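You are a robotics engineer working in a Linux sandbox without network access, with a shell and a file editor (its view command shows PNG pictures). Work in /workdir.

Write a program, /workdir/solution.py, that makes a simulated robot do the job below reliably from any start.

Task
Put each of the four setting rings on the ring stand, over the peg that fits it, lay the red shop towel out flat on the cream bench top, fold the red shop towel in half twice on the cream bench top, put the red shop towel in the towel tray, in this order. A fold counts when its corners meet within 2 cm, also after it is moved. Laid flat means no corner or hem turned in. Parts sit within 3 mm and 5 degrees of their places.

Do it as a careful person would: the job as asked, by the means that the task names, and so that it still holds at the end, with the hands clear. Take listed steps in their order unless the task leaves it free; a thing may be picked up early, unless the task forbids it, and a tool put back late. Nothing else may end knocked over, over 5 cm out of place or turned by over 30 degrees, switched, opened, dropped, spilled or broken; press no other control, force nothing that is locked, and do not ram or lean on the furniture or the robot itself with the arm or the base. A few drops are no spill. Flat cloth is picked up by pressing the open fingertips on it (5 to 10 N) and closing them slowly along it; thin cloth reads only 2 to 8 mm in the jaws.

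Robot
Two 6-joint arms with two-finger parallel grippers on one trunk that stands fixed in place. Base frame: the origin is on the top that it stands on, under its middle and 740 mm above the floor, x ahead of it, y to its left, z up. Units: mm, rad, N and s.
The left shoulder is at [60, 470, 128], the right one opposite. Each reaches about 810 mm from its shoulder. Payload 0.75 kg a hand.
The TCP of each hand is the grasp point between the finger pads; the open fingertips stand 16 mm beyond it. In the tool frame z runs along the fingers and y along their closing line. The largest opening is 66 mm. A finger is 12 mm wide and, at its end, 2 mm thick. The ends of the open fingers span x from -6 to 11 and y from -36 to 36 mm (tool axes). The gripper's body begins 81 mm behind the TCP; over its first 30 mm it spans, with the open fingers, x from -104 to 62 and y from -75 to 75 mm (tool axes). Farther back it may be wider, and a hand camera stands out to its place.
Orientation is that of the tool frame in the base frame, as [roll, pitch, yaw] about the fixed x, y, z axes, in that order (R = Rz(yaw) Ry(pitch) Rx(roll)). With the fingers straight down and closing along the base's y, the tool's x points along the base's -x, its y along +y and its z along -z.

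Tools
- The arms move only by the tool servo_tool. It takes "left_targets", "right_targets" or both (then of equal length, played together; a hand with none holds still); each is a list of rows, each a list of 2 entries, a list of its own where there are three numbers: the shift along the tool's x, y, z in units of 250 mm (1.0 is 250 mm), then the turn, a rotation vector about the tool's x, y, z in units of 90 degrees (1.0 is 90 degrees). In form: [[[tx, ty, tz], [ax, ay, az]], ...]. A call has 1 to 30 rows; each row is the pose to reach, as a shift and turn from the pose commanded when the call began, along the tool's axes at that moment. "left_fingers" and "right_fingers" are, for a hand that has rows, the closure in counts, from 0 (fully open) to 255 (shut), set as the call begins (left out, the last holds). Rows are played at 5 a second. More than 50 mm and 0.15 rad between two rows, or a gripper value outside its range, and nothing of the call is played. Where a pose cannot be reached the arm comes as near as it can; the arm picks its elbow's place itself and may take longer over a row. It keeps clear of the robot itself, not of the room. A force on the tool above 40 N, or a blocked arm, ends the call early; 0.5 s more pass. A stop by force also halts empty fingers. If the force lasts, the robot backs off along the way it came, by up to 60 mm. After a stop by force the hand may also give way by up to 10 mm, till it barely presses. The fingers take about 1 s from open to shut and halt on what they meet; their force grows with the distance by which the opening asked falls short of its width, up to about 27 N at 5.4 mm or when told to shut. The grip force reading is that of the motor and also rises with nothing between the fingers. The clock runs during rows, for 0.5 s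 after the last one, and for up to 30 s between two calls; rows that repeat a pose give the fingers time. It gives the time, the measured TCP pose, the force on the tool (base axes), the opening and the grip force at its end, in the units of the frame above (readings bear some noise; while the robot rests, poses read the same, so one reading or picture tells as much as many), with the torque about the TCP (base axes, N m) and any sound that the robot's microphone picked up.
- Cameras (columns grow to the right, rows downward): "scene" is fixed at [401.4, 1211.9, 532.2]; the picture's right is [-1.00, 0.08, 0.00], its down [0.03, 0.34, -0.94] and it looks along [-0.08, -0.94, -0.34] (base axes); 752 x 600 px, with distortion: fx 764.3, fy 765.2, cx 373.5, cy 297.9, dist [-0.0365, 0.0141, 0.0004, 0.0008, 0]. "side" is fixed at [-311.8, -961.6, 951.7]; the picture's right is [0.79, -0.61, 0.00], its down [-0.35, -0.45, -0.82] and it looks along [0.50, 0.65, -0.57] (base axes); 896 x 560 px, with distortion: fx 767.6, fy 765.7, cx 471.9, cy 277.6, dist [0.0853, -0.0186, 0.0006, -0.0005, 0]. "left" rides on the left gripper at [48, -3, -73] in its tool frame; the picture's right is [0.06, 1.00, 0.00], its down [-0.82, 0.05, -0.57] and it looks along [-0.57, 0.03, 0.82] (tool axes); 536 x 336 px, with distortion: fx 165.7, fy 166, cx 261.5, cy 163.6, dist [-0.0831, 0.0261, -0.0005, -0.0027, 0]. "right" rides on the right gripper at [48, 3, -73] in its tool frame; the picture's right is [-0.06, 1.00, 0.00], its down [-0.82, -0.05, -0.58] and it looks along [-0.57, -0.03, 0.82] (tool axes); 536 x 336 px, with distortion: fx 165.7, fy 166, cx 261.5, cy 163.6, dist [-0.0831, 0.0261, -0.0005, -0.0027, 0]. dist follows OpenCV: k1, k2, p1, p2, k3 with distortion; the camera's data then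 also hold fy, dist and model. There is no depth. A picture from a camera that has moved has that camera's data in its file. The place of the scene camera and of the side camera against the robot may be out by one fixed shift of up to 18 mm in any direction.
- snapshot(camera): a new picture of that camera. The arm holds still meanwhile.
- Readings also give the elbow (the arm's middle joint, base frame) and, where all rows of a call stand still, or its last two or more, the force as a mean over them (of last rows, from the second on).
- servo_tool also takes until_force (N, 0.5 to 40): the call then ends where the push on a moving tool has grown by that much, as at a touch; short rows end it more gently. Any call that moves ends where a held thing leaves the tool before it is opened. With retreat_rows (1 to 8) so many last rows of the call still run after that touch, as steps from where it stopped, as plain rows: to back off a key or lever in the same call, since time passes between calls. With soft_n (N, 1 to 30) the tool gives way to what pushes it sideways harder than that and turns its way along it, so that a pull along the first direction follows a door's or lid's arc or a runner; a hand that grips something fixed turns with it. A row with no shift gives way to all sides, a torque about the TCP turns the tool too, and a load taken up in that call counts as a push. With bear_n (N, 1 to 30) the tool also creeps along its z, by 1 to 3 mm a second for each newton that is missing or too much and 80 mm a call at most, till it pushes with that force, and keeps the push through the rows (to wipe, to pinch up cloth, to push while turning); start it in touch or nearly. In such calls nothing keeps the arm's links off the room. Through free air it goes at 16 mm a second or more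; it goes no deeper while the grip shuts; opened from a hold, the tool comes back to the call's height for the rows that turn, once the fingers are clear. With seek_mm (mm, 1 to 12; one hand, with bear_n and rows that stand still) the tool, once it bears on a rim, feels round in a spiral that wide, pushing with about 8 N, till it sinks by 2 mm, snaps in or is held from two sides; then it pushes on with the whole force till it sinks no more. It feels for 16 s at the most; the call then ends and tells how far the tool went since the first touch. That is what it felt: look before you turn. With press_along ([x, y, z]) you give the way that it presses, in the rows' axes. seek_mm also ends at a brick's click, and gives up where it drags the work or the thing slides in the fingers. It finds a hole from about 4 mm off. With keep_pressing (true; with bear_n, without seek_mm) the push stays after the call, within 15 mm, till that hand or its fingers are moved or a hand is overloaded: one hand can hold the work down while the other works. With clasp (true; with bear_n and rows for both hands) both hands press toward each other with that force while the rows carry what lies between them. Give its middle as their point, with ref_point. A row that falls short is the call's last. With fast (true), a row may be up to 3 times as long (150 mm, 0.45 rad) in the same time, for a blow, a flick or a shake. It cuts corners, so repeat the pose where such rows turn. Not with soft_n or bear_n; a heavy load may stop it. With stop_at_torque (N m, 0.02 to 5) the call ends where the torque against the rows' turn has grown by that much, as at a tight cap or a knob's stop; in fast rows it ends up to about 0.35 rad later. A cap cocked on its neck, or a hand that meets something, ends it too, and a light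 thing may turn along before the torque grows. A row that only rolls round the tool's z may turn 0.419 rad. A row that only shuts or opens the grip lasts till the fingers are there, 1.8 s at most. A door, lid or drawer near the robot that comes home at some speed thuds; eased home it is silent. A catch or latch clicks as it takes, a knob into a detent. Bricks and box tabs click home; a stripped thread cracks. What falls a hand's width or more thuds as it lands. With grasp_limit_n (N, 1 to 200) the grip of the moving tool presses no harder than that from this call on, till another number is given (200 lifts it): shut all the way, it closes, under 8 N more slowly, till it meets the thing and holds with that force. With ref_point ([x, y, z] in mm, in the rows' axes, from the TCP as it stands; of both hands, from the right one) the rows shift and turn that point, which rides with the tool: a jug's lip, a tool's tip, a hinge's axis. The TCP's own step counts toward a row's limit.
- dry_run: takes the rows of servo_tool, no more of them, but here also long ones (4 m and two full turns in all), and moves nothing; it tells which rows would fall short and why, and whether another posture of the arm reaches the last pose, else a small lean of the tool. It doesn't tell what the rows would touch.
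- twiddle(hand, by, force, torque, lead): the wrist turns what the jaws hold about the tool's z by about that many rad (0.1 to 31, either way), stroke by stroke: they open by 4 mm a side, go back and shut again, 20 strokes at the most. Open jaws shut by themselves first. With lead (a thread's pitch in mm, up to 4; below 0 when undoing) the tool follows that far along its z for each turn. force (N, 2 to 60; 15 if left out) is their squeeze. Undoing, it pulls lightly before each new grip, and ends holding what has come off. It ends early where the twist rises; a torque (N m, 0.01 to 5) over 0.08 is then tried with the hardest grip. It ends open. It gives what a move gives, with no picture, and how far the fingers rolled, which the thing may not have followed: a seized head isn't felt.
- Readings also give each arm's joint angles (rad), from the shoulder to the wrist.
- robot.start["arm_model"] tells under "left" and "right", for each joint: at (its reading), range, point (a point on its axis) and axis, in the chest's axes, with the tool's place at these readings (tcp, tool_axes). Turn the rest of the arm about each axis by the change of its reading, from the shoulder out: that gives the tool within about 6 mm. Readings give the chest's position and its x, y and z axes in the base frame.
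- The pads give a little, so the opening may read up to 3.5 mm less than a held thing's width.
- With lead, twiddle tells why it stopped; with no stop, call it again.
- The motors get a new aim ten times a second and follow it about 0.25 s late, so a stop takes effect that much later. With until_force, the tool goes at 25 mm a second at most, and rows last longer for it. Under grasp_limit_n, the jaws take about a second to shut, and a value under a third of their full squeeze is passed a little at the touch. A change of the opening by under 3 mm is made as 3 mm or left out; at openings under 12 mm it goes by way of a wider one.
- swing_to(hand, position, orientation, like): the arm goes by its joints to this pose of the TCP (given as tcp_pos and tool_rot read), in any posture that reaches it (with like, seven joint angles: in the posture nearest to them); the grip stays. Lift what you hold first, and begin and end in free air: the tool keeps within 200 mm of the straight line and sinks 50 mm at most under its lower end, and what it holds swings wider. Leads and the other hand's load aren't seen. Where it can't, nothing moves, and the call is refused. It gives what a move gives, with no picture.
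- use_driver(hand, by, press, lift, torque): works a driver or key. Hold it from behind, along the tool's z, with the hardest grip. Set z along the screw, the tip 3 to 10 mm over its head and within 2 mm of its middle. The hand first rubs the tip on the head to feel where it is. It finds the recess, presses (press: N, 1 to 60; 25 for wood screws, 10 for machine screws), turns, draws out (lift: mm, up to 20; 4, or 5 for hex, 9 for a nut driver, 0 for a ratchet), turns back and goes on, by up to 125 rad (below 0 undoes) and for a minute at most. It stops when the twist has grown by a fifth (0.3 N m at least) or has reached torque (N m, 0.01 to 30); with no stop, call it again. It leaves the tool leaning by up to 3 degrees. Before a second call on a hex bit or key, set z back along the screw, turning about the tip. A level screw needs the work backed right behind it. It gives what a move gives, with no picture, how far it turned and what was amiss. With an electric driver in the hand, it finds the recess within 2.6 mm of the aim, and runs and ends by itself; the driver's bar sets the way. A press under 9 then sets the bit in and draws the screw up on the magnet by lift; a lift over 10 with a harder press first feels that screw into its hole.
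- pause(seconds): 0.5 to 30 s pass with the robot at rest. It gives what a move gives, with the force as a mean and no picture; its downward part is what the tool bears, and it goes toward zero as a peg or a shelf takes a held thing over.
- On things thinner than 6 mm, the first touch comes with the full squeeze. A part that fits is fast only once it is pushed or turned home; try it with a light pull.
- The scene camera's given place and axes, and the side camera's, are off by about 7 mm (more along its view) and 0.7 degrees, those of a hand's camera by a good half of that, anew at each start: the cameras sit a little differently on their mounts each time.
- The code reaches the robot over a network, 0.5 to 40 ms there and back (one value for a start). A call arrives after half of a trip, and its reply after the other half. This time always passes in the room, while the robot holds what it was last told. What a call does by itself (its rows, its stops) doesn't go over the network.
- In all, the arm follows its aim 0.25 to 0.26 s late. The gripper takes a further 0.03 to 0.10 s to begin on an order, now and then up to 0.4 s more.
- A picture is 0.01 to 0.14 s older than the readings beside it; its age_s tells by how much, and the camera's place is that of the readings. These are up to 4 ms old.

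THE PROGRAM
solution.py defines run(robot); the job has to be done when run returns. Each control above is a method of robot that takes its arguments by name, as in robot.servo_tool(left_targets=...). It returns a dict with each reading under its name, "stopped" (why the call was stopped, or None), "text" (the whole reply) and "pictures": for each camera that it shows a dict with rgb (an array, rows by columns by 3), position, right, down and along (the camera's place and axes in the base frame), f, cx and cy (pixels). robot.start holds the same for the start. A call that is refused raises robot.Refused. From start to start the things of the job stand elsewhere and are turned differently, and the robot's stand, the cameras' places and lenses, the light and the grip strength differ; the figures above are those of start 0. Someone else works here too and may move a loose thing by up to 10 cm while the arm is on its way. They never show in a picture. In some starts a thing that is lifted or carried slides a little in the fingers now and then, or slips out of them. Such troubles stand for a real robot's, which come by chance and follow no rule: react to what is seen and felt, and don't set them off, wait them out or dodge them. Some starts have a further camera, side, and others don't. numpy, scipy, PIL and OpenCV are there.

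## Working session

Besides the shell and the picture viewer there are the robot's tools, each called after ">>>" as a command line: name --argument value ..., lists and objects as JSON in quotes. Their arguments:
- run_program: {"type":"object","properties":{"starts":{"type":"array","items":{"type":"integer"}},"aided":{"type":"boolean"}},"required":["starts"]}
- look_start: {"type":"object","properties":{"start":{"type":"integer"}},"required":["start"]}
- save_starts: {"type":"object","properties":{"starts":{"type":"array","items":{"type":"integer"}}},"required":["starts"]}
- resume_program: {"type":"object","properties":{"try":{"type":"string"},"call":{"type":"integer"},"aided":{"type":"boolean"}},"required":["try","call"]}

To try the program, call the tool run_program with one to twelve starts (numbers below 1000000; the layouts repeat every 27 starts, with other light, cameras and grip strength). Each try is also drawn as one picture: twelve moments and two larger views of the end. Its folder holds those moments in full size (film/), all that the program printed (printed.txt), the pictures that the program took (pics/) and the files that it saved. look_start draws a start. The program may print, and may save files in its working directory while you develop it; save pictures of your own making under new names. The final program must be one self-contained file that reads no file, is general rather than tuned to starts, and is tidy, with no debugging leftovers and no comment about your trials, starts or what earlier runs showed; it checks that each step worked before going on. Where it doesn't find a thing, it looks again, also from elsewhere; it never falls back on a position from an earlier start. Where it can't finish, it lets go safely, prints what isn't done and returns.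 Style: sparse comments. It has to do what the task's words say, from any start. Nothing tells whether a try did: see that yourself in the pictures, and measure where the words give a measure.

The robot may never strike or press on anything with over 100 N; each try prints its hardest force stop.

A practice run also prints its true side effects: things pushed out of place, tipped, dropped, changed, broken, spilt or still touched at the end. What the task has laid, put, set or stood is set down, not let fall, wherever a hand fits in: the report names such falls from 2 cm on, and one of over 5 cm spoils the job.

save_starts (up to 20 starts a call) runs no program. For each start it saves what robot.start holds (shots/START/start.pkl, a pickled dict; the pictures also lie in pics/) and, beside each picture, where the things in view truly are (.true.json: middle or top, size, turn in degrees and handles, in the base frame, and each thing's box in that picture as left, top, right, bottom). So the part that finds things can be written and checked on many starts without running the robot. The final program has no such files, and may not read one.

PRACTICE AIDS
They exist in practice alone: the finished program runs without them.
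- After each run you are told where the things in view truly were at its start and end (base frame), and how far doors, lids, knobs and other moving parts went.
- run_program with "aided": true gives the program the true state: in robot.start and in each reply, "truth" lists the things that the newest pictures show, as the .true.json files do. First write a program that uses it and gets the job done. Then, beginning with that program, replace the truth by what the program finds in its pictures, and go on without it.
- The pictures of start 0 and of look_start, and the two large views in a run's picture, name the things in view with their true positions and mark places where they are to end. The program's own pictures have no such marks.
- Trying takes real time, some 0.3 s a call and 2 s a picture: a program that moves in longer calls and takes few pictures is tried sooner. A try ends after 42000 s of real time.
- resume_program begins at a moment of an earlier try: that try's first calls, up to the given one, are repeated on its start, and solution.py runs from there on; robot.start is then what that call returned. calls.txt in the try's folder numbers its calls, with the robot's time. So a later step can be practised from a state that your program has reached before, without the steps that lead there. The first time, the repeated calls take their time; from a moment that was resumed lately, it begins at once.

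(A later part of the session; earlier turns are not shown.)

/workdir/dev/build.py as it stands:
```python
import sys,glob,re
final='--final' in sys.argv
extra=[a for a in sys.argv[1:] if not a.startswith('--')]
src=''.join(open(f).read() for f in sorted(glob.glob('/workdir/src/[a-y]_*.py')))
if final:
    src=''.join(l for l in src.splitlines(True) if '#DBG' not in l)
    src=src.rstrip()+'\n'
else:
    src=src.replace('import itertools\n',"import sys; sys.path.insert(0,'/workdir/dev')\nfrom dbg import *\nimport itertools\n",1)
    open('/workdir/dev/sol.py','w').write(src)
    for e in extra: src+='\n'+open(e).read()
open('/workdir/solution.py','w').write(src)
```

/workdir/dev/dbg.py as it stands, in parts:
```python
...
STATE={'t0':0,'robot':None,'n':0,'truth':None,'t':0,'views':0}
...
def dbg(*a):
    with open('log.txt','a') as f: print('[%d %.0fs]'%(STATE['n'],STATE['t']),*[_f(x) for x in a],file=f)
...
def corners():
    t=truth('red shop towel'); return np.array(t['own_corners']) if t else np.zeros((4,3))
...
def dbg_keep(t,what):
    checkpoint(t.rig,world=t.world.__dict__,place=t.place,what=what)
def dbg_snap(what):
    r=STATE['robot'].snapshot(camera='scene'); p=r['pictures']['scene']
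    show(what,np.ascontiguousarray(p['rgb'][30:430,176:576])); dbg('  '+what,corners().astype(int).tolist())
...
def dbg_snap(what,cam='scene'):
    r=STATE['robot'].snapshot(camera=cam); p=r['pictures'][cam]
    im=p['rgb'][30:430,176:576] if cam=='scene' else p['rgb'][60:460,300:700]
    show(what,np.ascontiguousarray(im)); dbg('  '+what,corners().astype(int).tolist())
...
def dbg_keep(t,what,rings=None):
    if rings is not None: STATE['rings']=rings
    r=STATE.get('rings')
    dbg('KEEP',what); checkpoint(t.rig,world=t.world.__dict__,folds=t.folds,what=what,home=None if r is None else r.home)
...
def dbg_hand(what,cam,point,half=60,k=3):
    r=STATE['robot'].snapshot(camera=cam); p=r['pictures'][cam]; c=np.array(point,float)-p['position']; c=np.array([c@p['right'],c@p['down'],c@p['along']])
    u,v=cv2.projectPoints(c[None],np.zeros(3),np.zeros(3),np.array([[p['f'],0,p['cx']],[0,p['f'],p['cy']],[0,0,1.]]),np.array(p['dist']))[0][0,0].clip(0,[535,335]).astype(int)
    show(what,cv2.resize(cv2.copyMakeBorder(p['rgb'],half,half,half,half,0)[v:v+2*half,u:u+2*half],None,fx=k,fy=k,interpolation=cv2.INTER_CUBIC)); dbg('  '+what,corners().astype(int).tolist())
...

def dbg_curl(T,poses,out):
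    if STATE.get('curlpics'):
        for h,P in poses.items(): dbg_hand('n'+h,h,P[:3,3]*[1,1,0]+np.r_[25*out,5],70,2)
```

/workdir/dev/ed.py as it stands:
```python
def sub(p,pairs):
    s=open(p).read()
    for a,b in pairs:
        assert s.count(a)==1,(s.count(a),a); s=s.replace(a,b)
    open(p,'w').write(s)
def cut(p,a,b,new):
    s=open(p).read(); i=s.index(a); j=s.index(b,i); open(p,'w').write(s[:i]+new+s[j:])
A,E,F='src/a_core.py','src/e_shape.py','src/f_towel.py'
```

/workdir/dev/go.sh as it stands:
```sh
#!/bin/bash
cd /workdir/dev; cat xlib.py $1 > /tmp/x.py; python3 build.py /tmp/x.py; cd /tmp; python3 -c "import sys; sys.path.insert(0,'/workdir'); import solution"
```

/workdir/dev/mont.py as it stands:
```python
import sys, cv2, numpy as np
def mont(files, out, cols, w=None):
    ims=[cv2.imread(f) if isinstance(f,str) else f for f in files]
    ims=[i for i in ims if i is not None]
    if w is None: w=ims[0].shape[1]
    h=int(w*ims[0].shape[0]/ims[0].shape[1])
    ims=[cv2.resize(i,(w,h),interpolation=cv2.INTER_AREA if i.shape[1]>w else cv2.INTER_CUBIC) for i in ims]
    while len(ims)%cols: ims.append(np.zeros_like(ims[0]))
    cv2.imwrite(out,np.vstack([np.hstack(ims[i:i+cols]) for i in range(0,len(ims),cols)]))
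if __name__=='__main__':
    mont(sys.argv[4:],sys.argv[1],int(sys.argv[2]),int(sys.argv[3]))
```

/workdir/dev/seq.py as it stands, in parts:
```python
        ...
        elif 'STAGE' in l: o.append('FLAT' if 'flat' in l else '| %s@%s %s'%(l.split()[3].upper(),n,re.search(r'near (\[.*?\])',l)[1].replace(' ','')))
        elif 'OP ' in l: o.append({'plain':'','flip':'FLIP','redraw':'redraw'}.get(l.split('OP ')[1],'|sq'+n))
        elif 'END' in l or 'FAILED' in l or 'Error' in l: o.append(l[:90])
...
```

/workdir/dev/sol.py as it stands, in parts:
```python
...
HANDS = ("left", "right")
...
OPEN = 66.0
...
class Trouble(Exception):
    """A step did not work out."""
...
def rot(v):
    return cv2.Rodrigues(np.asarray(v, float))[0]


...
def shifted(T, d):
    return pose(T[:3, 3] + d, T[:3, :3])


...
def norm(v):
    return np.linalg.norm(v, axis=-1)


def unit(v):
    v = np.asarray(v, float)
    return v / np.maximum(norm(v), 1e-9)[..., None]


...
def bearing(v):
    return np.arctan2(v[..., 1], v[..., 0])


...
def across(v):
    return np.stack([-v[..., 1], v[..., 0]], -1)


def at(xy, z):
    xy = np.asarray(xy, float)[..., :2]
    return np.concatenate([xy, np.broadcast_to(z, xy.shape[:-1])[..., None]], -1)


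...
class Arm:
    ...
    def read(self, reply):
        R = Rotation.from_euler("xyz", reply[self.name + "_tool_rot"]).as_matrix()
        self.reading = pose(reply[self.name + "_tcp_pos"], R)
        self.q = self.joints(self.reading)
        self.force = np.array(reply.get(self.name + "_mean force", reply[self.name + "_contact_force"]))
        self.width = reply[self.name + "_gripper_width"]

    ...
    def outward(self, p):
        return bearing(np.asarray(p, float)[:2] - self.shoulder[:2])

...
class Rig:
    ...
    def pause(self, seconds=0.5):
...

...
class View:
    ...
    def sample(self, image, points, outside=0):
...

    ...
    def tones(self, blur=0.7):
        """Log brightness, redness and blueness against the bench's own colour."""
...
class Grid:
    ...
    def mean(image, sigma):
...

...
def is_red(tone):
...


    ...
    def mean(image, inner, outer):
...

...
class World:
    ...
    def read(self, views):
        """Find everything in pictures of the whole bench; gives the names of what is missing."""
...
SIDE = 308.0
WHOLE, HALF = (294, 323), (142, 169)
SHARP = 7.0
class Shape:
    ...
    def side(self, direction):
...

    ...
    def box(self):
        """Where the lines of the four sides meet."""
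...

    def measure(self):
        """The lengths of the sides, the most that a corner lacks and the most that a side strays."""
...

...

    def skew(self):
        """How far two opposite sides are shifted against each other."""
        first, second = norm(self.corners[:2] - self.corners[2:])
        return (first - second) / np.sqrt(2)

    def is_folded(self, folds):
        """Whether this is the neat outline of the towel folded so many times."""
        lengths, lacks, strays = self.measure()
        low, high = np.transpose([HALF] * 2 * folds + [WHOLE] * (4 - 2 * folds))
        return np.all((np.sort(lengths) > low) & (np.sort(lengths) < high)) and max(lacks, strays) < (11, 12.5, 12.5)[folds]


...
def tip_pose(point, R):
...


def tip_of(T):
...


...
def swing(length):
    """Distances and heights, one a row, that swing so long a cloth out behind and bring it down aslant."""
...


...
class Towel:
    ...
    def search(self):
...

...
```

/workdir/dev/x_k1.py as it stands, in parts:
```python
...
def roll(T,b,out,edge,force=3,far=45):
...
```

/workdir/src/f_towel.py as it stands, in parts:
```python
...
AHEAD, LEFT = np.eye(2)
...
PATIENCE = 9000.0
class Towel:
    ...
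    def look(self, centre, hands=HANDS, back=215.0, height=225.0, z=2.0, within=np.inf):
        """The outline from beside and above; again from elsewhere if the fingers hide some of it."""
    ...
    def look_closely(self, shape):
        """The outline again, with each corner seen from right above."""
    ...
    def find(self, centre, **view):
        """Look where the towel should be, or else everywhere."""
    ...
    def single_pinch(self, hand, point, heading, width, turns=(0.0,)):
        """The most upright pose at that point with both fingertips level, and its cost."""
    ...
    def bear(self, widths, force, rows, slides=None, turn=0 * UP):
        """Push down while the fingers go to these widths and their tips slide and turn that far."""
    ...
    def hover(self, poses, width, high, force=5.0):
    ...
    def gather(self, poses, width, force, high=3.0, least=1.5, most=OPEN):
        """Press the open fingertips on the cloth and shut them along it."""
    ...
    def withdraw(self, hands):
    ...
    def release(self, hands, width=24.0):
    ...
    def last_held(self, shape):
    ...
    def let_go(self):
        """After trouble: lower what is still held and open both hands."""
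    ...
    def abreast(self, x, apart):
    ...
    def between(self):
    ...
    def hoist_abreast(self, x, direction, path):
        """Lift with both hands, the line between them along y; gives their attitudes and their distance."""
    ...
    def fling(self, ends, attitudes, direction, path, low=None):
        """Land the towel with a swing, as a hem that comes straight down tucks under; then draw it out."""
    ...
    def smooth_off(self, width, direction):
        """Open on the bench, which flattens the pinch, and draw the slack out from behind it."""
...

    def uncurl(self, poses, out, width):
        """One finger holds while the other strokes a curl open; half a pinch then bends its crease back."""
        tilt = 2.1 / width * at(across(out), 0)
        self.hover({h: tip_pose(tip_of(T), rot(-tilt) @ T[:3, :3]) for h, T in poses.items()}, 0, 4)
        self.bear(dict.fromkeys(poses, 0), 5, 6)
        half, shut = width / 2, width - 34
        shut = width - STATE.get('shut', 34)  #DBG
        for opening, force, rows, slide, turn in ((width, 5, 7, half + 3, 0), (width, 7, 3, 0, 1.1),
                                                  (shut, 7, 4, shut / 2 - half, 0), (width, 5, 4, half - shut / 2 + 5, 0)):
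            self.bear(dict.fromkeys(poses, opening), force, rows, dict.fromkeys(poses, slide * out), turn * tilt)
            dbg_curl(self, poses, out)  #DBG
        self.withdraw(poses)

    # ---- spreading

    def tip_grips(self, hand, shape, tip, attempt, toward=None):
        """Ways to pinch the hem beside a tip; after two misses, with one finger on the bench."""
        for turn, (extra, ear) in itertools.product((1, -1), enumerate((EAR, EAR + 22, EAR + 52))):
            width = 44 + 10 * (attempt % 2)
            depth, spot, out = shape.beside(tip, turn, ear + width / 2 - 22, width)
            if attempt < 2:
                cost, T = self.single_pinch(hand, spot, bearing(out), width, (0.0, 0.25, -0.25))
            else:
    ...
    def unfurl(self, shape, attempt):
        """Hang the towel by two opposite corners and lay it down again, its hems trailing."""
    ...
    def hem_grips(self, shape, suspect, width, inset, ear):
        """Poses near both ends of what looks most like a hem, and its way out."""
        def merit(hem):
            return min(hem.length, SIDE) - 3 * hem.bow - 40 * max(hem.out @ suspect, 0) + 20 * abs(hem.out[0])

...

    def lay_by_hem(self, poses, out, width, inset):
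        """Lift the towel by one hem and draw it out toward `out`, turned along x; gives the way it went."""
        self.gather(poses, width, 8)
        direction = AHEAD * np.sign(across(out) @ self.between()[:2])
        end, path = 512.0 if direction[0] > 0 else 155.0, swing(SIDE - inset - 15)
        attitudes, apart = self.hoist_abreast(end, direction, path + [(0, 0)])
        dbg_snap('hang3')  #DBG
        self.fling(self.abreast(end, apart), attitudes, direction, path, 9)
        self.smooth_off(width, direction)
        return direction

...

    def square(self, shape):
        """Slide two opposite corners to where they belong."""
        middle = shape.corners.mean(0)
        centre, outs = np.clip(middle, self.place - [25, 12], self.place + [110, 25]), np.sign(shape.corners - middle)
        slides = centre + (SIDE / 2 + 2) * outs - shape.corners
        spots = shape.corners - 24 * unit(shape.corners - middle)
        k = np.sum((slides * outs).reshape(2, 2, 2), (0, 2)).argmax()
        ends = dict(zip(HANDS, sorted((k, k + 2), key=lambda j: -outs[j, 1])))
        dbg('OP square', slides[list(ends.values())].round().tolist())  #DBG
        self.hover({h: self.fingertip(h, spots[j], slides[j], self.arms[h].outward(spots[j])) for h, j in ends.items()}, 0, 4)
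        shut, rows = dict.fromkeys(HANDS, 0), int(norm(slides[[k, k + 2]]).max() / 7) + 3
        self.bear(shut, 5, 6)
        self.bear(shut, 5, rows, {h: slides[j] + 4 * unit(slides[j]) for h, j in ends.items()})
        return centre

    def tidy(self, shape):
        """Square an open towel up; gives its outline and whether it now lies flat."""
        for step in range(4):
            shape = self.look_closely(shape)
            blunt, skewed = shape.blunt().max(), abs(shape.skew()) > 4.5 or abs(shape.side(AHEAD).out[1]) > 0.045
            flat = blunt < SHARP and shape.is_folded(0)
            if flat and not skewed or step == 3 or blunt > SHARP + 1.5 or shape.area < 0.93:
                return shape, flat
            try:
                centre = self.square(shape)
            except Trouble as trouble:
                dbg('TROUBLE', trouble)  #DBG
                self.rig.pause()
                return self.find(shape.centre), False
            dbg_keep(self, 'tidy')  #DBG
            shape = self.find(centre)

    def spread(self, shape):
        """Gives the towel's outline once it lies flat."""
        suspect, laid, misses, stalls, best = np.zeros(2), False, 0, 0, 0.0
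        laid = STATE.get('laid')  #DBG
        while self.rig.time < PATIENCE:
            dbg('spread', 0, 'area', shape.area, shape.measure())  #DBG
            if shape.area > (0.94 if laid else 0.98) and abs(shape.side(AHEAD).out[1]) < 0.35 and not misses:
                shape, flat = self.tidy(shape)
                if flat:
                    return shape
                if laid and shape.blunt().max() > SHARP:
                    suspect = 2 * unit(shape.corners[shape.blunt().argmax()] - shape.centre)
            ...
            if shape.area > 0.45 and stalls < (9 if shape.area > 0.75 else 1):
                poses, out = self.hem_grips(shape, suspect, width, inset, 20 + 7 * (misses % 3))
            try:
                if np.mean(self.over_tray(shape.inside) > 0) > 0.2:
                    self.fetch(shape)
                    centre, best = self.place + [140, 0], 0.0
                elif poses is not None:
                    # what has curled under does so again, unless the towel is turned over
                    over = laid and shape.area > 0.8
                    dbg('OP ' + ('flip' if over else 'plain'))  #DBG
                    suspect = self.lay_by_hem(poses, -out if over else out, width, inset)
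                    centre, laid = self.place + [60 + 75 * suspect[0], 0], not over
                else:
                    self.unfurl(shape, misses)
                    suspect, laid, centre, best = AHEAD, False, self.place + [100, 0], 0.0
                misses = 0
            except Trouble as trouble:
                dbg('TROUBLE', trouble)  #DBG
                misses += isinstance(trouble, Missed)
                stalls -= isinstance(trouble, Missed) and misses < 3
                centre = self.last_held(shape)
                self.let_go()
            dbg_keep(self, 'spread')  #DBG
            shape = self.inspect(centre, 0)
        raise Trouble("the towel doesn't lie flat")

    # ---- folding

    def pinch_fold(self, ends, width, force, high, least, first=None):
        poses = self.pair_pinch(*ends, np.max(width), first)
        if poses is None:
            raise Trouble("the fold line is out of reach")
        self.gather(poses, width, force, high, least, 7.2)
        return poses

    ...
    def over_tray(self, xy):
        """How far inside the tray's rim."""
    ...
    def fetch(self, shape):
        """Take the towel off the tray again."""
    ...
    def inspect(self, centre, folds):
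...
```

View /tmp/m.png

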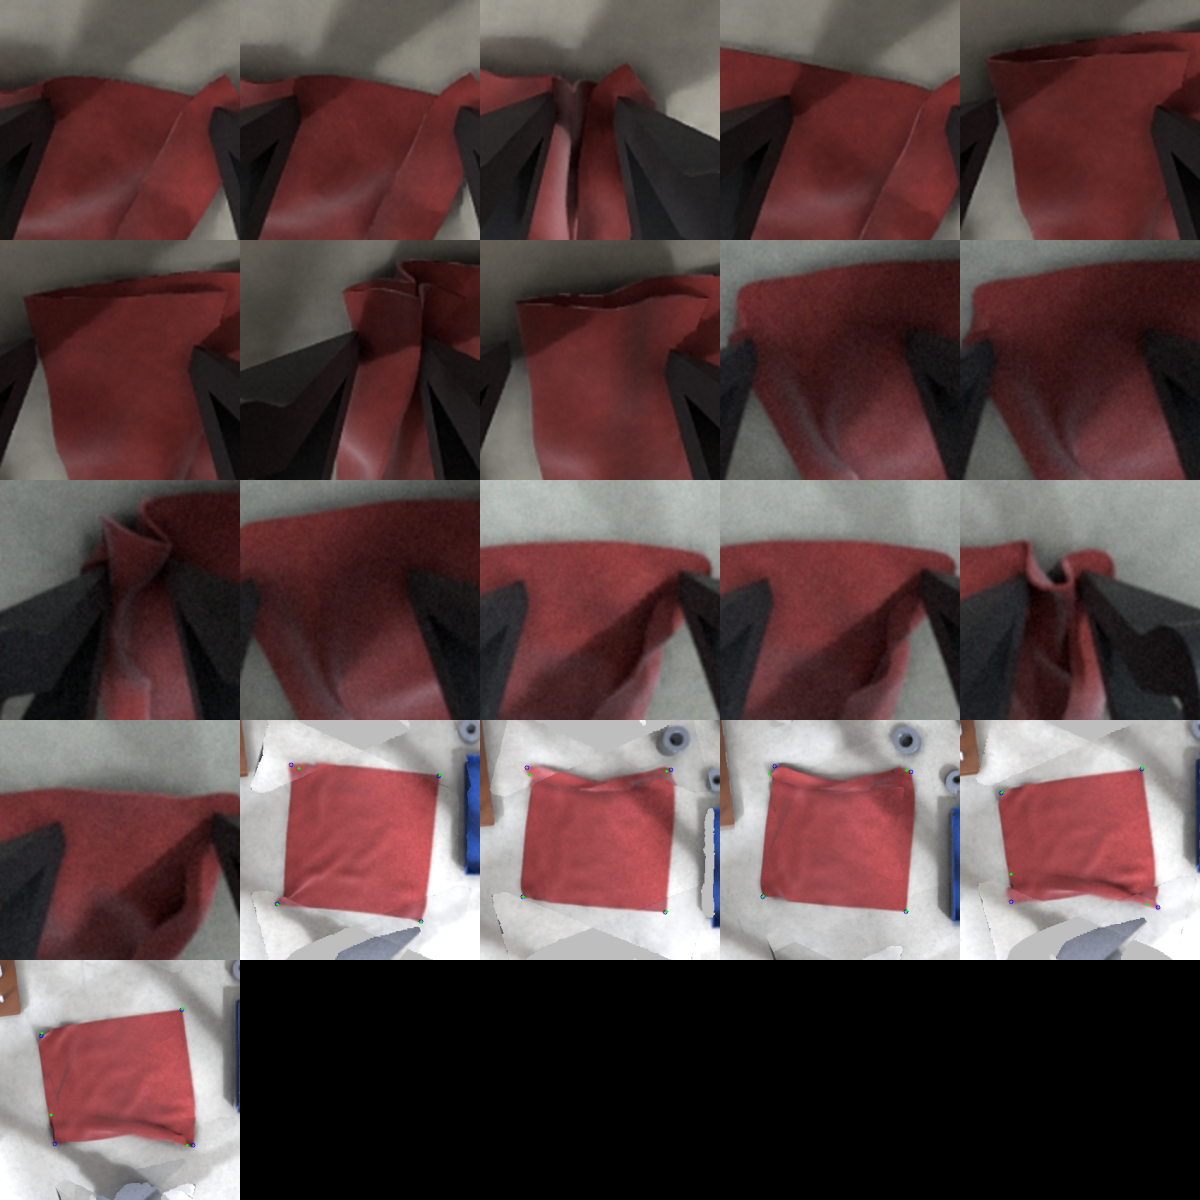

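```bash
cd /workdir && python3 dev/seq.py 145 361 | cut -c1-700; python3 dev/seq.py 146 445 | cut -c1-700; python3 - <<'E'
import glob,re
# rejections of states whose corners were all fine
for d in sorted(glob.glob('runs/14[4-7]_*')):
    L=open(d+'/log.txt').read().splitlines()
    for i,l in enumerate(L):
        if 'CORNERS' in l and all(int(x.split('/')[2])<7 for x in l.split()[3:]):
            nxt=[m for m in L[i+1:i+12] if 'OP ' in m or 'STAGE' in m or 'hang1' in m][:1]
            if nxt and ('flip' in nxt[0] or 'plain' in nxt[0]): print(d[5:],l,'||',L[i-1][:90],'||',nxt[0][:30])
E
```

```text
145_start361 .23 | U139 .39 .53  | L171 t01 .60  | L195 t03 .96 (.2 .1 .-2 .4) |sq216 .99 (.3 .1 .-1 .4) |sq233 .98 (.3 .1 .0 .4) |sq250 1.0 (.3 .1 .0 .3) FLIP | L276 t12 [285 422s] FAILED time
146_start445 .24 | U138 .32 .59  | L173 t23 1.0 (B15/22/10 .-0 .2 .3) FLIP | L203 t01 .93  | L227 t23 .97 (.2 .5 .2 B6/14/6) |sq251 .97 (.2 .2 .2 .2) |sq268 1.0 (.3 .3 .2 .3) |sq285 1.0 (.2 .2 .2 .3) FLIP | L311 t01 .91  | L335 t23 1.0 (.2 .2 B2/10/5 .2) FLAT .53 | STEP1@375 [5,9,9,5] .26 | STEP2@403 [4,9,4,7] .27 | STEP3@420 [4,8,4,6] .26 | U492 .19 | U509 .20 redraw .23 .57  | L553 t01 .98 (.2 A23/1/4 B27/16/9 .2) FLIP | L583 t12 .34 | U607 .39 [629 962s] FAILED time
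145_start361 [267 387s] CORNERS .2/1/3 .3/1/1 .7/1/0 .1/1/3 || [267 387s] shape area 1.01 len [297, 312, 313, 312] bow [2, 6, 2, 2] corners [[120, 177],  || [267 387s] OP flip
146_start445 [302 414s] CORNERS .3/1/2 .6/1/2 .2/1/2 .4/5/3 || [302 414s] shape area 1.00 len [311, 311, 294, 311] bow [1, 2, 2, 3] corners [[231, 178],  || [302 414s] OP flip
146_start480 [503 733s] CORNERS .7/6/2 .4/1/2 A13/1/3 B36/7/4 || [503 733s] shape area 0.95 len [304, 305, 307, 273] bow [9, 3, 1, 2] corners [[427, 182],  || [503 733s] OP flip
147_start548 [618 970s] CORNERS B23/4/1 .5/1/1 .5/6/5 A49/1/5 || [618 970s] shape area 0.90 len [301, 304, 296, 250] bow [21, 4, 3, 3] corners [[424, 217], || [618 970s] OP flip
```

```bash
cd /workdir && awk -F'[][ ]' '$2>=195 && $2<=268' runs/145_start361/log.txt | grep -E "shape area|OP|CORNERS" | cut -c1-260; awk -F'[][ ]' '$2>=230 && $2<=303' runs/146_start445/log.txt | grep -E "shape area|OP|CORNERS" | cut -c1-260; python3 dev/mont.py /tmp/m.png 4 340 runs/145_start361/0{216,233,250,267}_shape.png runs/146_start445/0{251,268,285,302}_shape.png
```

```text
[210 323s] shape area 0.96 len [290, 308, 300, 301] bow [18, 12, 16, 6] corners [[143, 197], [99, -108], [396, -154], [429, 146]] | true [[401, -159, 1], [97, -112, 1], [157, 190, 4], [433, 148, 1]] 0.93 16.00
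[216 328s] shape area 0.96 len [287, 300, 306, 306] bow [6, 10, 7, 3] corners [[147, 186], [96, -111], [400, -158], [432, 148]] | true [[401, -159, 1], [97, -112, 1], [157, 190, 4], [433, 148, 1]] 0.93 16.00
[216 328s] CORNERS .2/1/2 .4/1/1 .9/4/-2 .4/1/4
[216 328s] OP square [[-7.0, 31.0], [16.0, -22.0]]
[227 344s] shape area 0.99 len [286, 312, 308, 306] bow [11, 5, 6, 6] corners [[127, 180], [121, -132], [429, -121], [414, 185]] | true [[433, -125, 1], [118, -136, 1], [140, 178, 1], [418, 186, 1]] 0.96 16.00
[233 348s] shape area 0.99 len [288, 308, 314, 310] bow [7, 6, 2, 3] corners [[127, 174], [118, -135], [431, -124], [416, 186]] | true [[433, -125, 1], [118, -136, 1], [140, 178, 1], [418, 186, 1]] 0.96 16.00
[233 348s] CORNERS .0/1/3 .3/1/1 .8/1/-1 .4/1/4
[233 348s] OP square [[-10.0, 7.0], [-2.0, -7.0]]
[244 363s] shape area 0.97 len [291, 305, 307, 304] bow [8, 10, 6, 6] corners [[116, 180], [113, -125], [420, -128], [407, 176]] | true [[425, -134, 1], [111, -129, 1], [130, 183, 1], [413, 178, 1]] 0.95 16.00
[250 368s] shape area 0.98 len [293, 306, 312, 309] bow [3, 11, 2, 2] corners [[118, 178], [111, -128], [423, -133], [411, 177]] | true [[425, -134, 1], [111, -129, 1], [130, 183, 1], [413, 178, 1]] 0.95 16.00
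[250 368s] CORNERS .1/1/3 .1/1/1 .9/1/0 .2/1/4
[250 368s] OP square [[10.0, 3.0], [-1.0, -4.0]]
[261 383s] shape area 1.00 len [294, 311, 307, 307] bow [2, 3, 5, 5] corners [[122, 179], [115, -132], [422, -129], [417, 179]] | true [[427, -132, 1], [112, -136, 1], [136, 180, 1], [420, 181, 1]] 0.97 16.00
[267 387s] shape area 1.01 len [297, 312, 313, 312] bow [2, 6, 2, 2] corners [[120, 177], [112, -135], [425, -132], [418, 180]] | true [[427, -132, 1], [112, -136, 1], [136, 180, 1], [420, 181, 1]] 0.97 16.00
[267 387s] CORNERS .2/1/3 .3/1/1 .7/1/0 .1/1/3
[267 387s] OP flip
[242 347s] shape area 0.97 len [310, 319, 279, 302] bow [8, 1, 5, 6] corners [[256, 194], [253, -126], [532, -128], [566, 173]] | true [[575, 178, 1], [520, -128, 1], [255, -128, 1], [264, 186, 14]] 0.94 20.00
[245 349s] shape area 0.97 len [307, 306, 280, 301] bow [7, 2, 5, 6] corners [[258, 178], [252, -128], [533, -127], [565, 173]] | true [[575, 178, 1], [520, -128, 1], [255, -128, 1], [264, 186, 14]] 0.94 20.00
[251 353s] shape area 0.97 len [310, 307, 278, 306] bow [7, 3, 3, 7] corners [[260, 178], [252, -130], [530, -128], [570, 175]] | true [[575, 178, 1], [520, -128, 1], [255, -128, 1], [264, 186, 14]] 0.94 20.00
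[251 353s] CORNERS .9/1/2 .5/1/5 .5/1/2 B6/14/6
[251 353s] OP square [[-26.0, 2.0], [16.0, -4.0]]
[262 369s] shape area 0.97 len [305, 312, 285, 309] bow [5, 2, 4, 3] corners [[231, 188], [258, -123], [543, -124], [537, 186]] | true [[546, 192, 1], [536, -118, 1], [260, -125, 1], [235, 186, 6]] 0.93 16.00
[268 373s] shape area 0.97 len [310, 308, 289, 307] bow [2, 3, 2, 6] corners [[232, 182], [256, -126], [545, -119], [542, 188]] | true [[546, 192, 1], [536, -118, 1], [260, -125, 1], [235, 186, 6]] 0.93 16.00
[268 373s] CORNERS .2/1/2 .0/1/2 .2/1/2 .4/6/2
[268 373s] OP square [[4.0, -1.0], [-22.0, 1.0]]
[279 389s] shape area 1.00 len [308, 313, 290, 315] bow [5, 2, 6, 6] corners [[233, 192], [234, -121], [524, -136], [541, 179]] | true [[549, 185, 1], [516, -126, 1], [236, -123, 1], [237, 192, 6]] 0.97 16.00
[285 394s] shape area 1.00 len [310, 294, 310, 311] bow [2, 1, 4, 2] corners [[232, -124], [527, -128], [545, 181], [233, 186]] | true [[549, 185, 1], [516, -126, 1], [236, -123, 1], [237, 192, 6]] 0.97 16.00
[285 394s] CORNERS .3/1/3 .9/1/3 .3/1/2 .4/6/3
[285 394s] OP square [[-5.0, -2.0], [13.0, 1.0]]
[296 409s] shape area 1.00 len [308, 314, 290, 312] bow [5, 2, 3, 4] corners [[231, 185], [250, -129], [540, -127], [540, 186]] | true [[547, 192, 1], [532, -122, 1], [251, -131, 1], [234, 183, 5]] 0.97 16.00
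[302 414s] shape area 1.00 len [311, 311, 294, 311] bow [1, 2, 2, 3] corners [[231, 178], [247, -133], [542, -124], [542, 188]] | true [[547, 192, 1], [532, -122, 1], [251, -131, 1], [234, 183, 5]] 0.97 16.00
[302 414s] CORNERS .3/1/2 .6/1/2 .2/1/2 .4/5/3
[302 414s] OP flip
```

View /tmp/m.png

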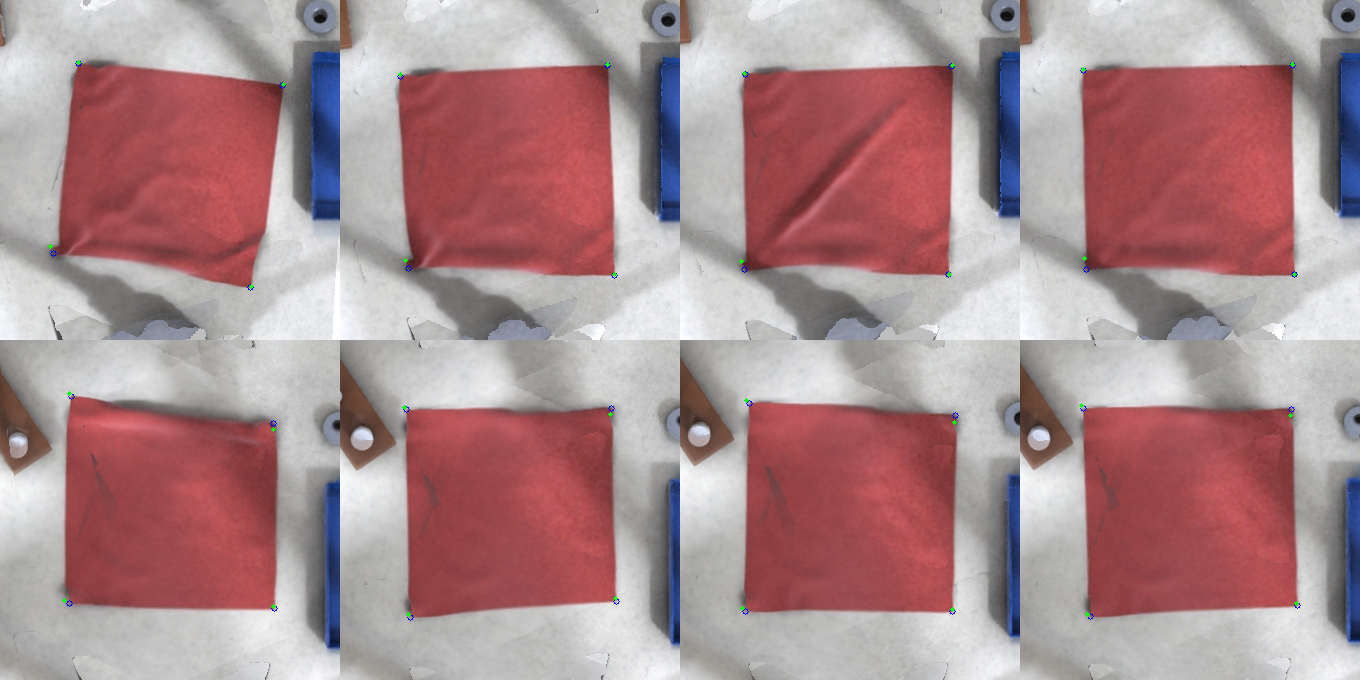

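```bash
cd /workdir && python3 - <<'E'
import glob,re,numpy as np
R=[]
for d in sorted(glob.glob('runs/1[34][0-9]_*')):
    try: L=open(d+'/log.txt').read().splitlines()
    except: continue
    c=None
    for i,l in enumerate(L):
        if 'CORNERS' in l: c=l; sh=L[i-1]
        if 'STAGE flat' in l and c:
            seen=eval(re.search(r'seen (\[.*?\])',l)[1]); C=np.array(eval(l.split('|')[-1])); tl=np.linalg.norm(C-np.roll(C,1,0),axis=1)
            nx=[re.search(r'near (\[.*?\])',m)[1] for m in L[i+1:] if 'STAGE' in m][:1]
            R.append((min(seen),d[5:]+l.split()[0],seen,tl.round().astype(int).tolist(),' '.join(c.split()[3:]),re.search(r'area (\S+)',l)[1],sh.split()[-1],nx))
for r in sorted(R)[:26]: print(*r)
print(len(R),np.percentile([r[0] for r in R],[25,50,75]))
E
```

```text
298 138_start199[290 [302, 310, 310, 298] [302, 306, 308, 307] .8/5/4 .0/1/2 .1/4/3 .12/1/1 0.990 11.00 ['[4, 4, 8, 8]']
300 145_start334[243 [300, 310, 309, 312] [314, 312, 306, 294] .3/1/3 .6/1/1 .6/5/3 .5/9/4 1.001 13.00 ['[5, 5, 1, 1]']
300 147_start548[913 [300, 306, 313, 307] [303, 304, 312, 314] B12/4/4 A14/1/1 .6/3/2 .0/6/1 0.995 11.00 ['[5, 10, 10, 5]']
300 147_start549[830 [315, 300, 300, 313] [314, 311, 309, 300] .5/5/3 .9/1/1 A20/1/0 .8/5/3 0.999 12.00 ['[24, 24, 17, 17]']
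302 146_start496[497 [308, 302, 308, 311] [311, 308, 310, 311] .5/4/3 B1/16/6 .2/1/3 .3/1/1 1.008 16.00 ['[12, 12, 4, 4]']
302 146_start507[357 [304, 302, 308, 308] [305, 309, 307, 302] .8/6/2 B5/11/4 .1/8/4 .9/6/6 0.991 16.00 ['[13, 13, 10, 10]']
302 147_start543[1238 [309, 302, 305, 315] [312, 309, 314, 305] .9/1/-2 .1/1/1 B6/11/5 .2/1/1 1.004 11.00 ['[8, 8, 8, 8]']
304 138_start229[211 [313, 311, 304, 312] [308, 309, 314, 317] .7/1/3 .6/1/1 .7/1/2 .4/1/1 1.022 7.00 ['[2, 6, 6, 2]']
304 145_start364[285 [304, 313, 310, 312] [309, 317, 314, 315] .8/1/2 .1/1/2 .3/5/3 .11/2/2 1.024 8.00 ['[4, 4, 9, 9]']
305 138_start237[549 [306, 308, 310, 305] [312, 306, 301, 311] B10/14/6 .7/1/2 .7/7/4 .5/1/1 1.001 14.00 ['[13, 12, 12, 13]']
305 138_start283[200 [305, 314, 313, 311] [304, 313, 314, 314] B14/4/4 .5/3/3 .5/5/3 .2/1/2 1.027 7.00 ['[4, 6, 6, 4]']
305 146_start426[194 [309, 309, 305, 310] [303, 310, 309, 311] .8/3/4 .6/1/3 B4/10/4 .4/1/3 1.008 10.00 ['[4, 4, 4, 4]']
305 146_start442[235 [314, 305, 307, 314] [309, 310, 310, 312] .0/1/3 .4/3/3 .4/1/1 .5/5/3 1.018 11.00 ['[4, 4, 7, 7]']
305 146_start472[194 [307, 305, 307, 314] [301, 305, 313, 315] B12/6/4 .11/1/1 .4/1/1 .1/1/2 1.009 9.00 ['[2, 8, 8, 2]']
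305 147_start547[422 [313, 313, 309, 305] [308, 307, 314, 311] .8/1/2 A13/1/1 .8/5/3 B13/5/1 1.019 11.00 ['[5, 8, 8, 5]']
306 138_start199[537 [306, 309, 311, 314] [311, 311, 314, 311] .5/4/4 .2/1/3 .1/1/3 .6/1/1 1.022 9.00 ['[5, 5, 21, 21]']
306 138_start283[485 [306, 314, 313, 306] [308, 316, 314, 307] .7/6/3 .6/1/2 .4/1/3 B5/10/7 1.021 10.00 ['[27, 27, 9, 9]']
306 146_start415[322 [314, 310, 306, 314] [313, 309, 313, 311] .3/1/1 .3/1/1 .4/1/4 .1/2/2 1.023 10.00 ['[6, 6, 2, 2]']
306 146_start480[245 [310, 310, 306, 307] [310, 312, 306, 310] .4/1/2 B13/8/3 .9/4/2 .8/1/3 1.009 13.00 ['[10, 11, 11, 10]']
306 147_start548[375 [310, 312, 306, 314] [312, 312, 316, 318] .6/1/-1 .9/1/1 .2/3/0 .3/1/2 1.025 8.00 ['[6, 6, 6, 6]']
306 147_start551[1347 [306, 309, 310, 306] [305, 314, 307, 299] .6/1/2 .3/2/1 .4/2/5 .7/1/5 1.004 12.00 ['[10, 9, 9, 10]']
307 145_start372[228 [310, 307, 313, 312] [315, 314, 315, 316] .3/1/-0 .2/2/2 .10/5/2 .6/1/2 1.026 6.00 ['[6, 5, 5, 6]']
307 146_start469[335 [307, 314, 312, 312] [313, 313, 313, 307] .3/6/3 .1/1/1 .4/4/4 .5/4/3 1.028 9.00 ['[10, 10, 3, 3]']
307 147_start540[415 [308, 307, 311, 313] [313, 312, 309, 308] .10/8/5 .10/1/3 .4/1/1 .8/1/2 1.021 8.00 ['[11, 11, 4, 4]']
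307 147_start540[548 [307, 312, 312, 307] [309, 312, 310, 310] B5/10/5 .8/1/3 .12/1/2 .6/1/1 1.016 10.00 ['[11, 11, 5, 5]']
307 147_start545[1227 [314, 312, 307, 309] [305, 313, 314, 311] .7/3/3 .5/1/1 .1/1/2 .3/1/2 1.023 11.00 ['[3, 7, 7, 3]']
52 [305.  307.5 309. ]
```

```bash
cd /workdir && grep -n -A4 "def is_red" src/*.py && python3 - <<'E'
import sys; sys.path.insert(0,'dev')
from ed import *
cut(F,"    def uncurl(self","    # ---- spreading\n","")
sub(E,[('''    def skew(self):''','''    def ear(self, k):
        """Where a corner would lie if it were flat, the way out to there and how far that is."""
        corner = self.box()[k]
        lack = norm(self.rim - corner)
        foot = self.rim[lack < lack.min() + 1.5].mean(0)
        return corner, unit(corner - foot + 10 * unit(corner - self.centre)), lack.min()

    def skew(self):'''),
('''        low, high = np.transpose([HALF] * 2 * folds + [WHOLE] * (4 - 2 * folds))
''','''        low, high = np.transpose([HALF] * 2 * folds + [WHOLE if folds else FLAT] * (4 - 2 * folds))
'''),("WHOLE, HALF = (294, 323), (142, 169)","FLAT, WHOLE, HALF = (301, 323), (294, 323), (142, 169)")])
cut(F,"    def lay_by_hem(","    def square(",'''    def lay_by_hem(self, poses, out, width, inset, over):
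        """Lift the towel by one hem and draw it out along x, turned over if asked; gives the way it went."""
        self.gather(poses, width, 8)
        direction = AHEAD * np.sign(across(-out if over else out) @ self.between()[:2])
        end, path = 512.0 if direction[0] > 0 else 155.0, swing(SIDE - inset - 15)
        attitudes, apart = self.hoist_abreast(end, direction, path + [(0, 0)])
        dbg_snap('hang3')  #DBG
        self.fling(self.abreast(end, apart), attitudes, direction, path, 9)
        if over:
            self.release(HANDS, 30)
        else:
            self.smooth_off(width, direction)
        return direction

    def fingertip(self, hand, start, slide, heading, width, turns):
        """A pose at `start` from which the hand can slide that far."""
        end = max(start, start + slide, key=lambda p: norm(p - self.place))
        T = self.single_pinch(hand, end, heading, width, turns)[1]
        if T is None:
            raise Trouble("a corner of the towel is out of reach")
        return shifted(T, at(start - end, 0))

    def uncurl(self, shape, k):
        """One finger holds while the other strokes a corner open; half a pinch then bends its crease back."""
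        corner, out, lack = shape.ear(k)
        hand, width = HANDS[int(corner[1] < shape.centre[1])], np.clip(2 * lack + 2, 38, OPEN)
        tilt, half = 2.1 / width * at(across(out), 0), width / 2
        dbg('OP uncurl', corner, out, lack)  #DBG
        T = self.fingertip(hand, corner - (width + 10) * out, half * out, bearing(across(out)), width, (0.0, 0.2, -0.2))
        self.hover({hand: tip_pose(tip_of(T), rot(-tilt) @ T[:3, :3])}, 0, 4)
        self.bear({hand: 0}, 5, 6)
        dbg_curl(self, hand, corner, out)  #DBG
        self.bear({hand: width}, 5, 7, {hand: (half + 3) * out})
        dbg_curl(self, hand, corner, out)  #DBG
        view, spot = self.rig.look(hand), tip_of(self.arms[hand].true)[:2] + (half - 5) * out
        if is_red(view.sample(view.tones(), at(spot, 1))):
            self.bear({hand: width}, 7, 3, turn=1.1 * tilt)
            self.bear({hand: width - 30}, 7, 4, {hand: -15 * out})
            dbg_curl(self, hand, corner, out)  #DBG
            self.bear({hand: width}, 5, 4, {hand: 20 * out})
            dbg_curl(self, hand, corner, out)  #DBG
            dbg('CRIMPED')  #DBG
        self.withdraw([hand])
        return shape.centre

''')
sub(F,[("self.hover({h: self.fingertip(h, spots[j], slides[j], self.arms[h].outward(spots[j])) for h, j in ends.items()}, 0, 4)",
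"""self.hover({h: self.fingertip(h, spots[j], slides[j], self.arms[h].outward(spots[j]), 0, (0, 0.4, -0.4, 0.8, -0.8))
                    for h, j in ends.items()}, 0, 4)""")])
cut(F,"    def tidy(self","    def spread(",'''    def tidy(self, shape):
        """Open the corners of a spread towel and square it up; gives its outline and whether it now lies flat."""
        stroked, squared = {}, 0
        while True:
            shape = self.look_closely(shape)
            blunt, skewed = shape.blunt(), abs(shape.skew()) > 4.5 or abs(shape.side(AHEAD).out[1]) > 0.045
            names = [tuple(corner > shape.centre) for corner in shape.corners]
            curled = [k for k in np.argsort(-blunt) if SHARP - 1.5 < blunt[k] < stroked.get(names[k], np.inf) - 2]
            flat = blunt.max() < SHARP and shape.is_folded(0)
            if shape.area < 0.92 or not curled and (flat and not skewed or squared == 3 or blunt.max() > SHARP + 1.5):
                return shape, flat
            try:
                if curled:
                    stroked[names[curled[0]]] = blunt[curled[0]]
                    centre = self.uncurl(shape, curled[0])
                else:
                    squared += 1
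                    centre = self.square(shape)
            except Trouble as trouble:
                dbg('TROUBLE', trouble)  #DBG
                self.rig.pause()
                centre = shape.centre
            dbg_keep(self, 'tidy')  #DBG
            shape = self.find(centre)

''')
sub(F,[('''                    over = laid and shape.area > 0.8
                    dbg('OP ' + ('flip' if over else 'plain'))  #DBG
                    suspect = self.lay_by_hem(poses, -out if over else out, width, inset)
                    centre, laid = self.place + [60 + 75 * suspect[0], 0], not over
''','''                    over = laid > (0 if shape.area > 0.92 else 1) and shape.area > 0.8
                    dbg('OP ' + ('flip' if over else 'plain'))  #DBG
                    direction = self.lay_by_hem(poses, out, width, inset, over)
                    suspect, laid = (4 * direction, 0) if over else (direction, 1 + laid * (shape.area > 0.8))
                    centre = self.place + [60 + 75 * direction[0], 0]
'''),("np.zeros(2), False, 0, 0, 0.0","np.zeros(2), 0, 0, 0, 0.0"),("STATE.get('laid')","STATE.get('laid', 0)"),("AHEAD, False, self.place + [100, 0]","AHEAD, 0, self.place + [100, 0]")])
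s=open('dev/dbg.py').read(); s=s[:s.index('def dbg_curl')]+'''def dbg_curl(T,h,corner,out):
    if STATE.get('curlpics',1): dbg_hand('n',h,np.r_[corner-20*out,5],70,2)
'''; open('dev/dbg.py','w').write(s)
s=open('dev/seq.py').read().replace("        elif 'OP ' in l:","        elif 'OP uncurl' in l: o.append('|un'+n)\n        elif 'CRIMPED' in l: o.append('cr')\n        elif 'OP ' in l:"); open('dev/seq.py','w').write(s)
E
cat dev/x_k4.py; grep -n "def spread" -A48 src/f_towel.py | head -30
```

```text
src/c_scene.py:21:def is_red(tone):
src/c_scene.py-22-    return tone[..., 1] + tone[..., 2] - np.maximum(tone[..., 2] - 0.15, 0) * 2 > 0.36
src/c_scene.py-23-
src/c_scene.py-24-
src/c_scene.py-25-def top_view(views, grid, z):
_inspect=Towel.inspect
def _spy(s,c,f):
    if STATE['t']>STATE['limit'] and not f: raise Trouble('time')
    return _inspect(s,c,f)
Towel.inspect=_spy
def run0(robot):
    v=NEXT(); T=load(robot,v['ck']); STATE['limit']=STATE['t']+v.get('t',260); STATE['laid']=v.get('laid',True)
    try: dbg_stage(T,'flat',T.spread(T.find(corners()[:,:2].mean(0))))
    except Trouble as e: dbg('FAILED',e)
445:    def spread(self, shape):
446-        """Gives the towel's outline once it lies flat."""
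447-        suspect, laid, misses, stalls, best = np.zeros(2), 0, 0, 0, 0.0
448-        laid = STATE.get('laid', 0)  #DBG
449-        while self.rig.time < PATIENCE:
450-            dbg('spread', 0, 'area', shape.area, shape.measure())  #DBG
451-            if shape.area > (0.94 if laid else 0.98) and abs(shape.side(AHEAD).out[1]) < 0.35 and not misses:
452-                shape, flat = self.tidy(shape)
453-                if flat:
454-                    return shape
455-                if laid and shape.blunt().max() > SHARP:
456-                    suspect = 2 * unit(shape.corners[shape.blunt().argmax()] - shape.centre)
457-            stalls, best = (0, shape.area) if shape.area > best + 0.04 else (stalls + 1, best)
458-            width = 38 + 6 * min(misses, 2)
459-            inset = width / 2 + 4
460-            poses, out = None, None
461-            if shape.area > 0.45 and stalls < (9 if shape.area > 0.75 else 1):
462-                poses, out = self.hem_grips(shape, suspect, width, inset, 20 + 7 * (misses % 3))
463-            try:
464-                if np.mean(self.over_tray(shape.inside) > 0) > 0.2:
465-                    self.fetch(shape)
466-                    centre, best = self.place + [140, 0], 0.0
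467-                elif poses is not None:
468-                    # what has curled under does so again, unless the towel is turned over
469-                    over = laid > (0 if shape.area > 0.92 else 1) and shape.area > 0.8
470-                    dbg('OP ' + ('flip' if over else 'plain'))  #DBG
471-                    direction = self.lay_by_hem(poses, out, width, inset, over)
472-                    suspect, laid = (4 * direction, 0) if over else (direction, 1 + laid * (shape.area > 0.8))
473-                    centre = self.place + [60 + 75 * direction[0], 0]
474-                else:
```

```bash
cd /workdir && python3 - <<'E'
import sys; sys.path.insert(0,'dev')
from ed import *
sub(F,[("- 40 * max(hem.out @ suspect, 0) +","- 20 * hem.out @ suspect +")])
cut(F,"    def tidy(self","    # ---- folding",'''    def tidy(self, shape, doubled):
        """Open the corners, but for those of a doubled hem, and square up; gives the outline and whether it lies flat."""
        stroked, squared = {}, 0
        while True:
            shape = self.look_closely(shape)
            blunt, ways = shape.blunt(), np.sign(shape.corners - shape.centre)
            curled = [k for k in np.argsort(-blunt)
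                      if ways[k] @ doubled <= 0 and SHARP - 1.5 < blunt[k] < stroked.get(tuple(ways[k]), np.inf) - 2]
            flat = blunt.max() < SHARP and shape.is_folded(0)
            neat = flat and abs(shape.skew()) < 4.5 and abs(shape.side(AHEAD).out[1]) < 0.045
            if curled:
                stroked[tuple(ways[curled[0]])] = blunt[curled[0]]
                centre = self.uncurl(shape, curled[0])
            elif neat or squared == 3 or doubled.any() or shape.area < 0.93 or blunt.max() > SHARP + 1.5:
                return shape, flat
            else:
                squared += 1
                centre = self.square(shape)
            dbg_keep(self, 'tidy')  #DBG
            shape = self.find(centre)

    def spread(self, shape):
        """Gives the towel's outline once it lies flat."""
        suspect, over, laid, misses, stalls, best = np.zeros(2), False, 0, 0, 0, 0.0
        laid = STATE.get('laid', 0)  #DBG
        while self.rig.time < PATIENCE:
            dbg('spread', 0, 'area', shape.area, shape.measure())  #DBG
            try:
                if (shape.area > (0.85 if over else 0.94 if laid else 0.98) and not misses
                        and abs(shape.side(AHEAD).out[1]) < 0.35):
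                    shape, flat = self.tidy(shape, over * suspect)
                    if flat:
                        return shape
                    if laid and shape.blunt().max() > SHARP:
                        suspect = 2 * unit(shape.corners[shape.blunt().argmax()] - shape.centre)
                stalls, best = (0, shape.area) if shape.area > best + 0.04 else (stalls + (misses not in (1, 2)), best)
                width = 38 + 6 * min(misses, 2)
                inset, poses = width / 2 + 4, None
                if shape.area > 0.45 and stalls < (9 if shape.area > 0.75 else 1):
                    poses, out = self.hem_grips(shape, (1 + 3 * over) * suspect, width, inset, 20 + 7 * (misses % 3))
                if np.mean(self.over_tray(shape.inside) > 0) > 0.2:
                    self.fetch(shape)
                    centre, best = self.place + [140, 0], 0.0
                elif poses is not None:
                    # what has curled under does so again, unless the towel is turned over
                    turn = shape.area > 0.8 and laid > (shape.area < 0.92)
                    dbg('OP ' + ('flip' if turn else 'plain'))  #DBG
                    suspect, over = self.lay_by_hem(poses, out, width, inset, turn), turn
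                    laid = 0 if over else 1 + laid * (shape.area > 0.8)
                    centre = self.place + [60 + 75 * suspect[0], 0]
                else:
                    self.unfurl(shape, misses)
                    suspect, over, laid, centre, best = AHEAD, False, 0, self.place + [100, 0], 0.0
                misses = 0
            except Trouble as trouble:
                dbg('TROUBLE', trouble)  #DBG
                misses += 1
                centre = self.last_held(shape)
                self.let_go()
            dbg_keep(self, 'spread')  #DBG
            shape = self.inspect(centre, 0)
        raise Trouble("the towel doesn't lie flat")

''')
E
cat dev/fake.py | head -40; sed -n 285,302p src/f_towel.py
```

```text
"""Kinematic dry run of the current solution.py for every line of the queue."""
import sys,os,pickle,traceback; sys.path.insert(0,'/workdir'); os.makedirs('/tmp/fake',exist_ok=True); os.chdir('/tmp/fake')
import solution as S, numpy as np, cv2
def send(s,paths,widths=None,**o):
    rows=max(map(len,paths.values()))
    for k in range(rows):
        for h,p in paths.items():
            a=s.arms[h]; a.command=p[min(k,len(p)-1)]; a.q=a.command+(a.play(a.command,1)+a.play(a.command,-1))/2
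            if widths and h in widths: a.width=max(widths[h],4)
            W['stretch']=max(W['stretch'],a.stretch(a.true)); W['spin']=max(W['spin'],abs(a.q[5])); W['pitch']=min(W['pitch'],a.q[4]); W['limit']=min(W['limit'],(a.q-a.limits[:,0]).min(),(a.limits[:,1]-a.q).min()); W['roll']=max(W['roll'],abs(a.q[3])); W['room']=min(W['room'],TT[0].room(a.true,a.width)); W['low']=min(W['low'],S.carry(a.true,S.HAND_CLOUD[27:])[:,2].min())
        g=S.hand_gap(*[a.true for a in s.arms.values()])
        if g<W['gap']: W['gap']=g; WH[0]='>'.join(f.name for f in traceback.extract_stack()[2:-2])+str([a.true[:3,3].round().tolist() for a in s.arms.values()])
S.Rig.send=send; S.Rig.pause=lambda *a:None
S.Rig.get_in_step=lambda s,h,goal=None: goal is None or s.move({h:goal})
for n in 'dbg_stack stack dbg_snap dbg_hand dbg_stage dbg_keep dbg_pinch dbg_shape dbg_blunt dbg'.split(): setattr(S,n,lambda *a,**k:None)
class R: start={}; Refused=Exception
WH=[0]; load=S.load; TT=[0]
def myload(robot,ck):
    T=TT[0]=load(robot,ck); n=int(ck.split('_')[-1]); vs=[]
    with open('/workdir/runs/'+ck.split('/')[0]+'/views.pkl','rb') as f:
        try:
            while 1: vs.append(pickle.load(f))
        except EOFError: pass
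    V=[]
    for d in [d for d in vs if d['call']<=n+int(os.environ.get('AFTER',0))][-2:]:
        v=S.View.__new__(S.View); v.rgb=np.ascontiguousarray(cv2.imdecode(d['png'],1)[...,::-1]); v.K,v.dist,v.T,v.bench=d['K'],d['dist'],d['T'],None; V.append(v)
    shape=S.Shape(V,T.world); T.look=lambda *a,**k:shape; T.rig.look=lambda h:V[0]
    return T
S.load=myload
for line in open('/tmp/queue.txt').read().split('\n'):
    if not line.strip(): continue
    S.NEXT=lambda:eval('dict(%s)'%line); W=dict(stretch=0,spin=0,pitch=9,gap=999,room=999,low=999,limit=9,roll=0)
    try: S.run0(R); r='ok'
    except Exception as e: r=traceback.format_exc()[-120:]
    print(line,'->',{k:round(float(v),2) for k,v in W.items()},r,WH[0] if W['gap']<15 else '')
            if attempt < 2:
                cost, T = self.single_pinch(hand, spot, bearing(out), width, (0.0, 0.25, -0.25))
            else:
                cost, T = self.single_pinch(hand, spot + 6 * out, bearing(across(out)), width, (0.0, 0.4, -0.4))
            cost += 1.5 * extra + 0.2 * max(9 - depth, 0) + (0 if toward is None else 0.015 * norm(spot - toward))
            if T is not None:
                yield cost, hand, T, width, out

    def take(self, grips):
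        """Pinch in the best of these ways; gives the hand and the way out of the cloth there."""
        grips = list(grips)
        if not grips:
            raise Trouble("the towel is out of reach")
        _, hand, T, width, out = min(grips, key=lambda grip: grip[0])
        if not self.held:
            self.park([OTHER[hand]])
        self.gather({hand: T}, width, 8, high=6)
        return hand, out
```

```bash
cd /workdir && python3 - <<'E'
import sys; sys.path.insert(0,'dev')
from ed import *
sub(F,[("            if attempt < 2:\n","            if attempt % 4 < 2:\n")])
E
bash dev/go.sh x_k4.py; cat > /tmp/queue.txt <<'E'
ck='145_start307/ck_215',t=60,laid=1
E
```

```text
(no output)
```

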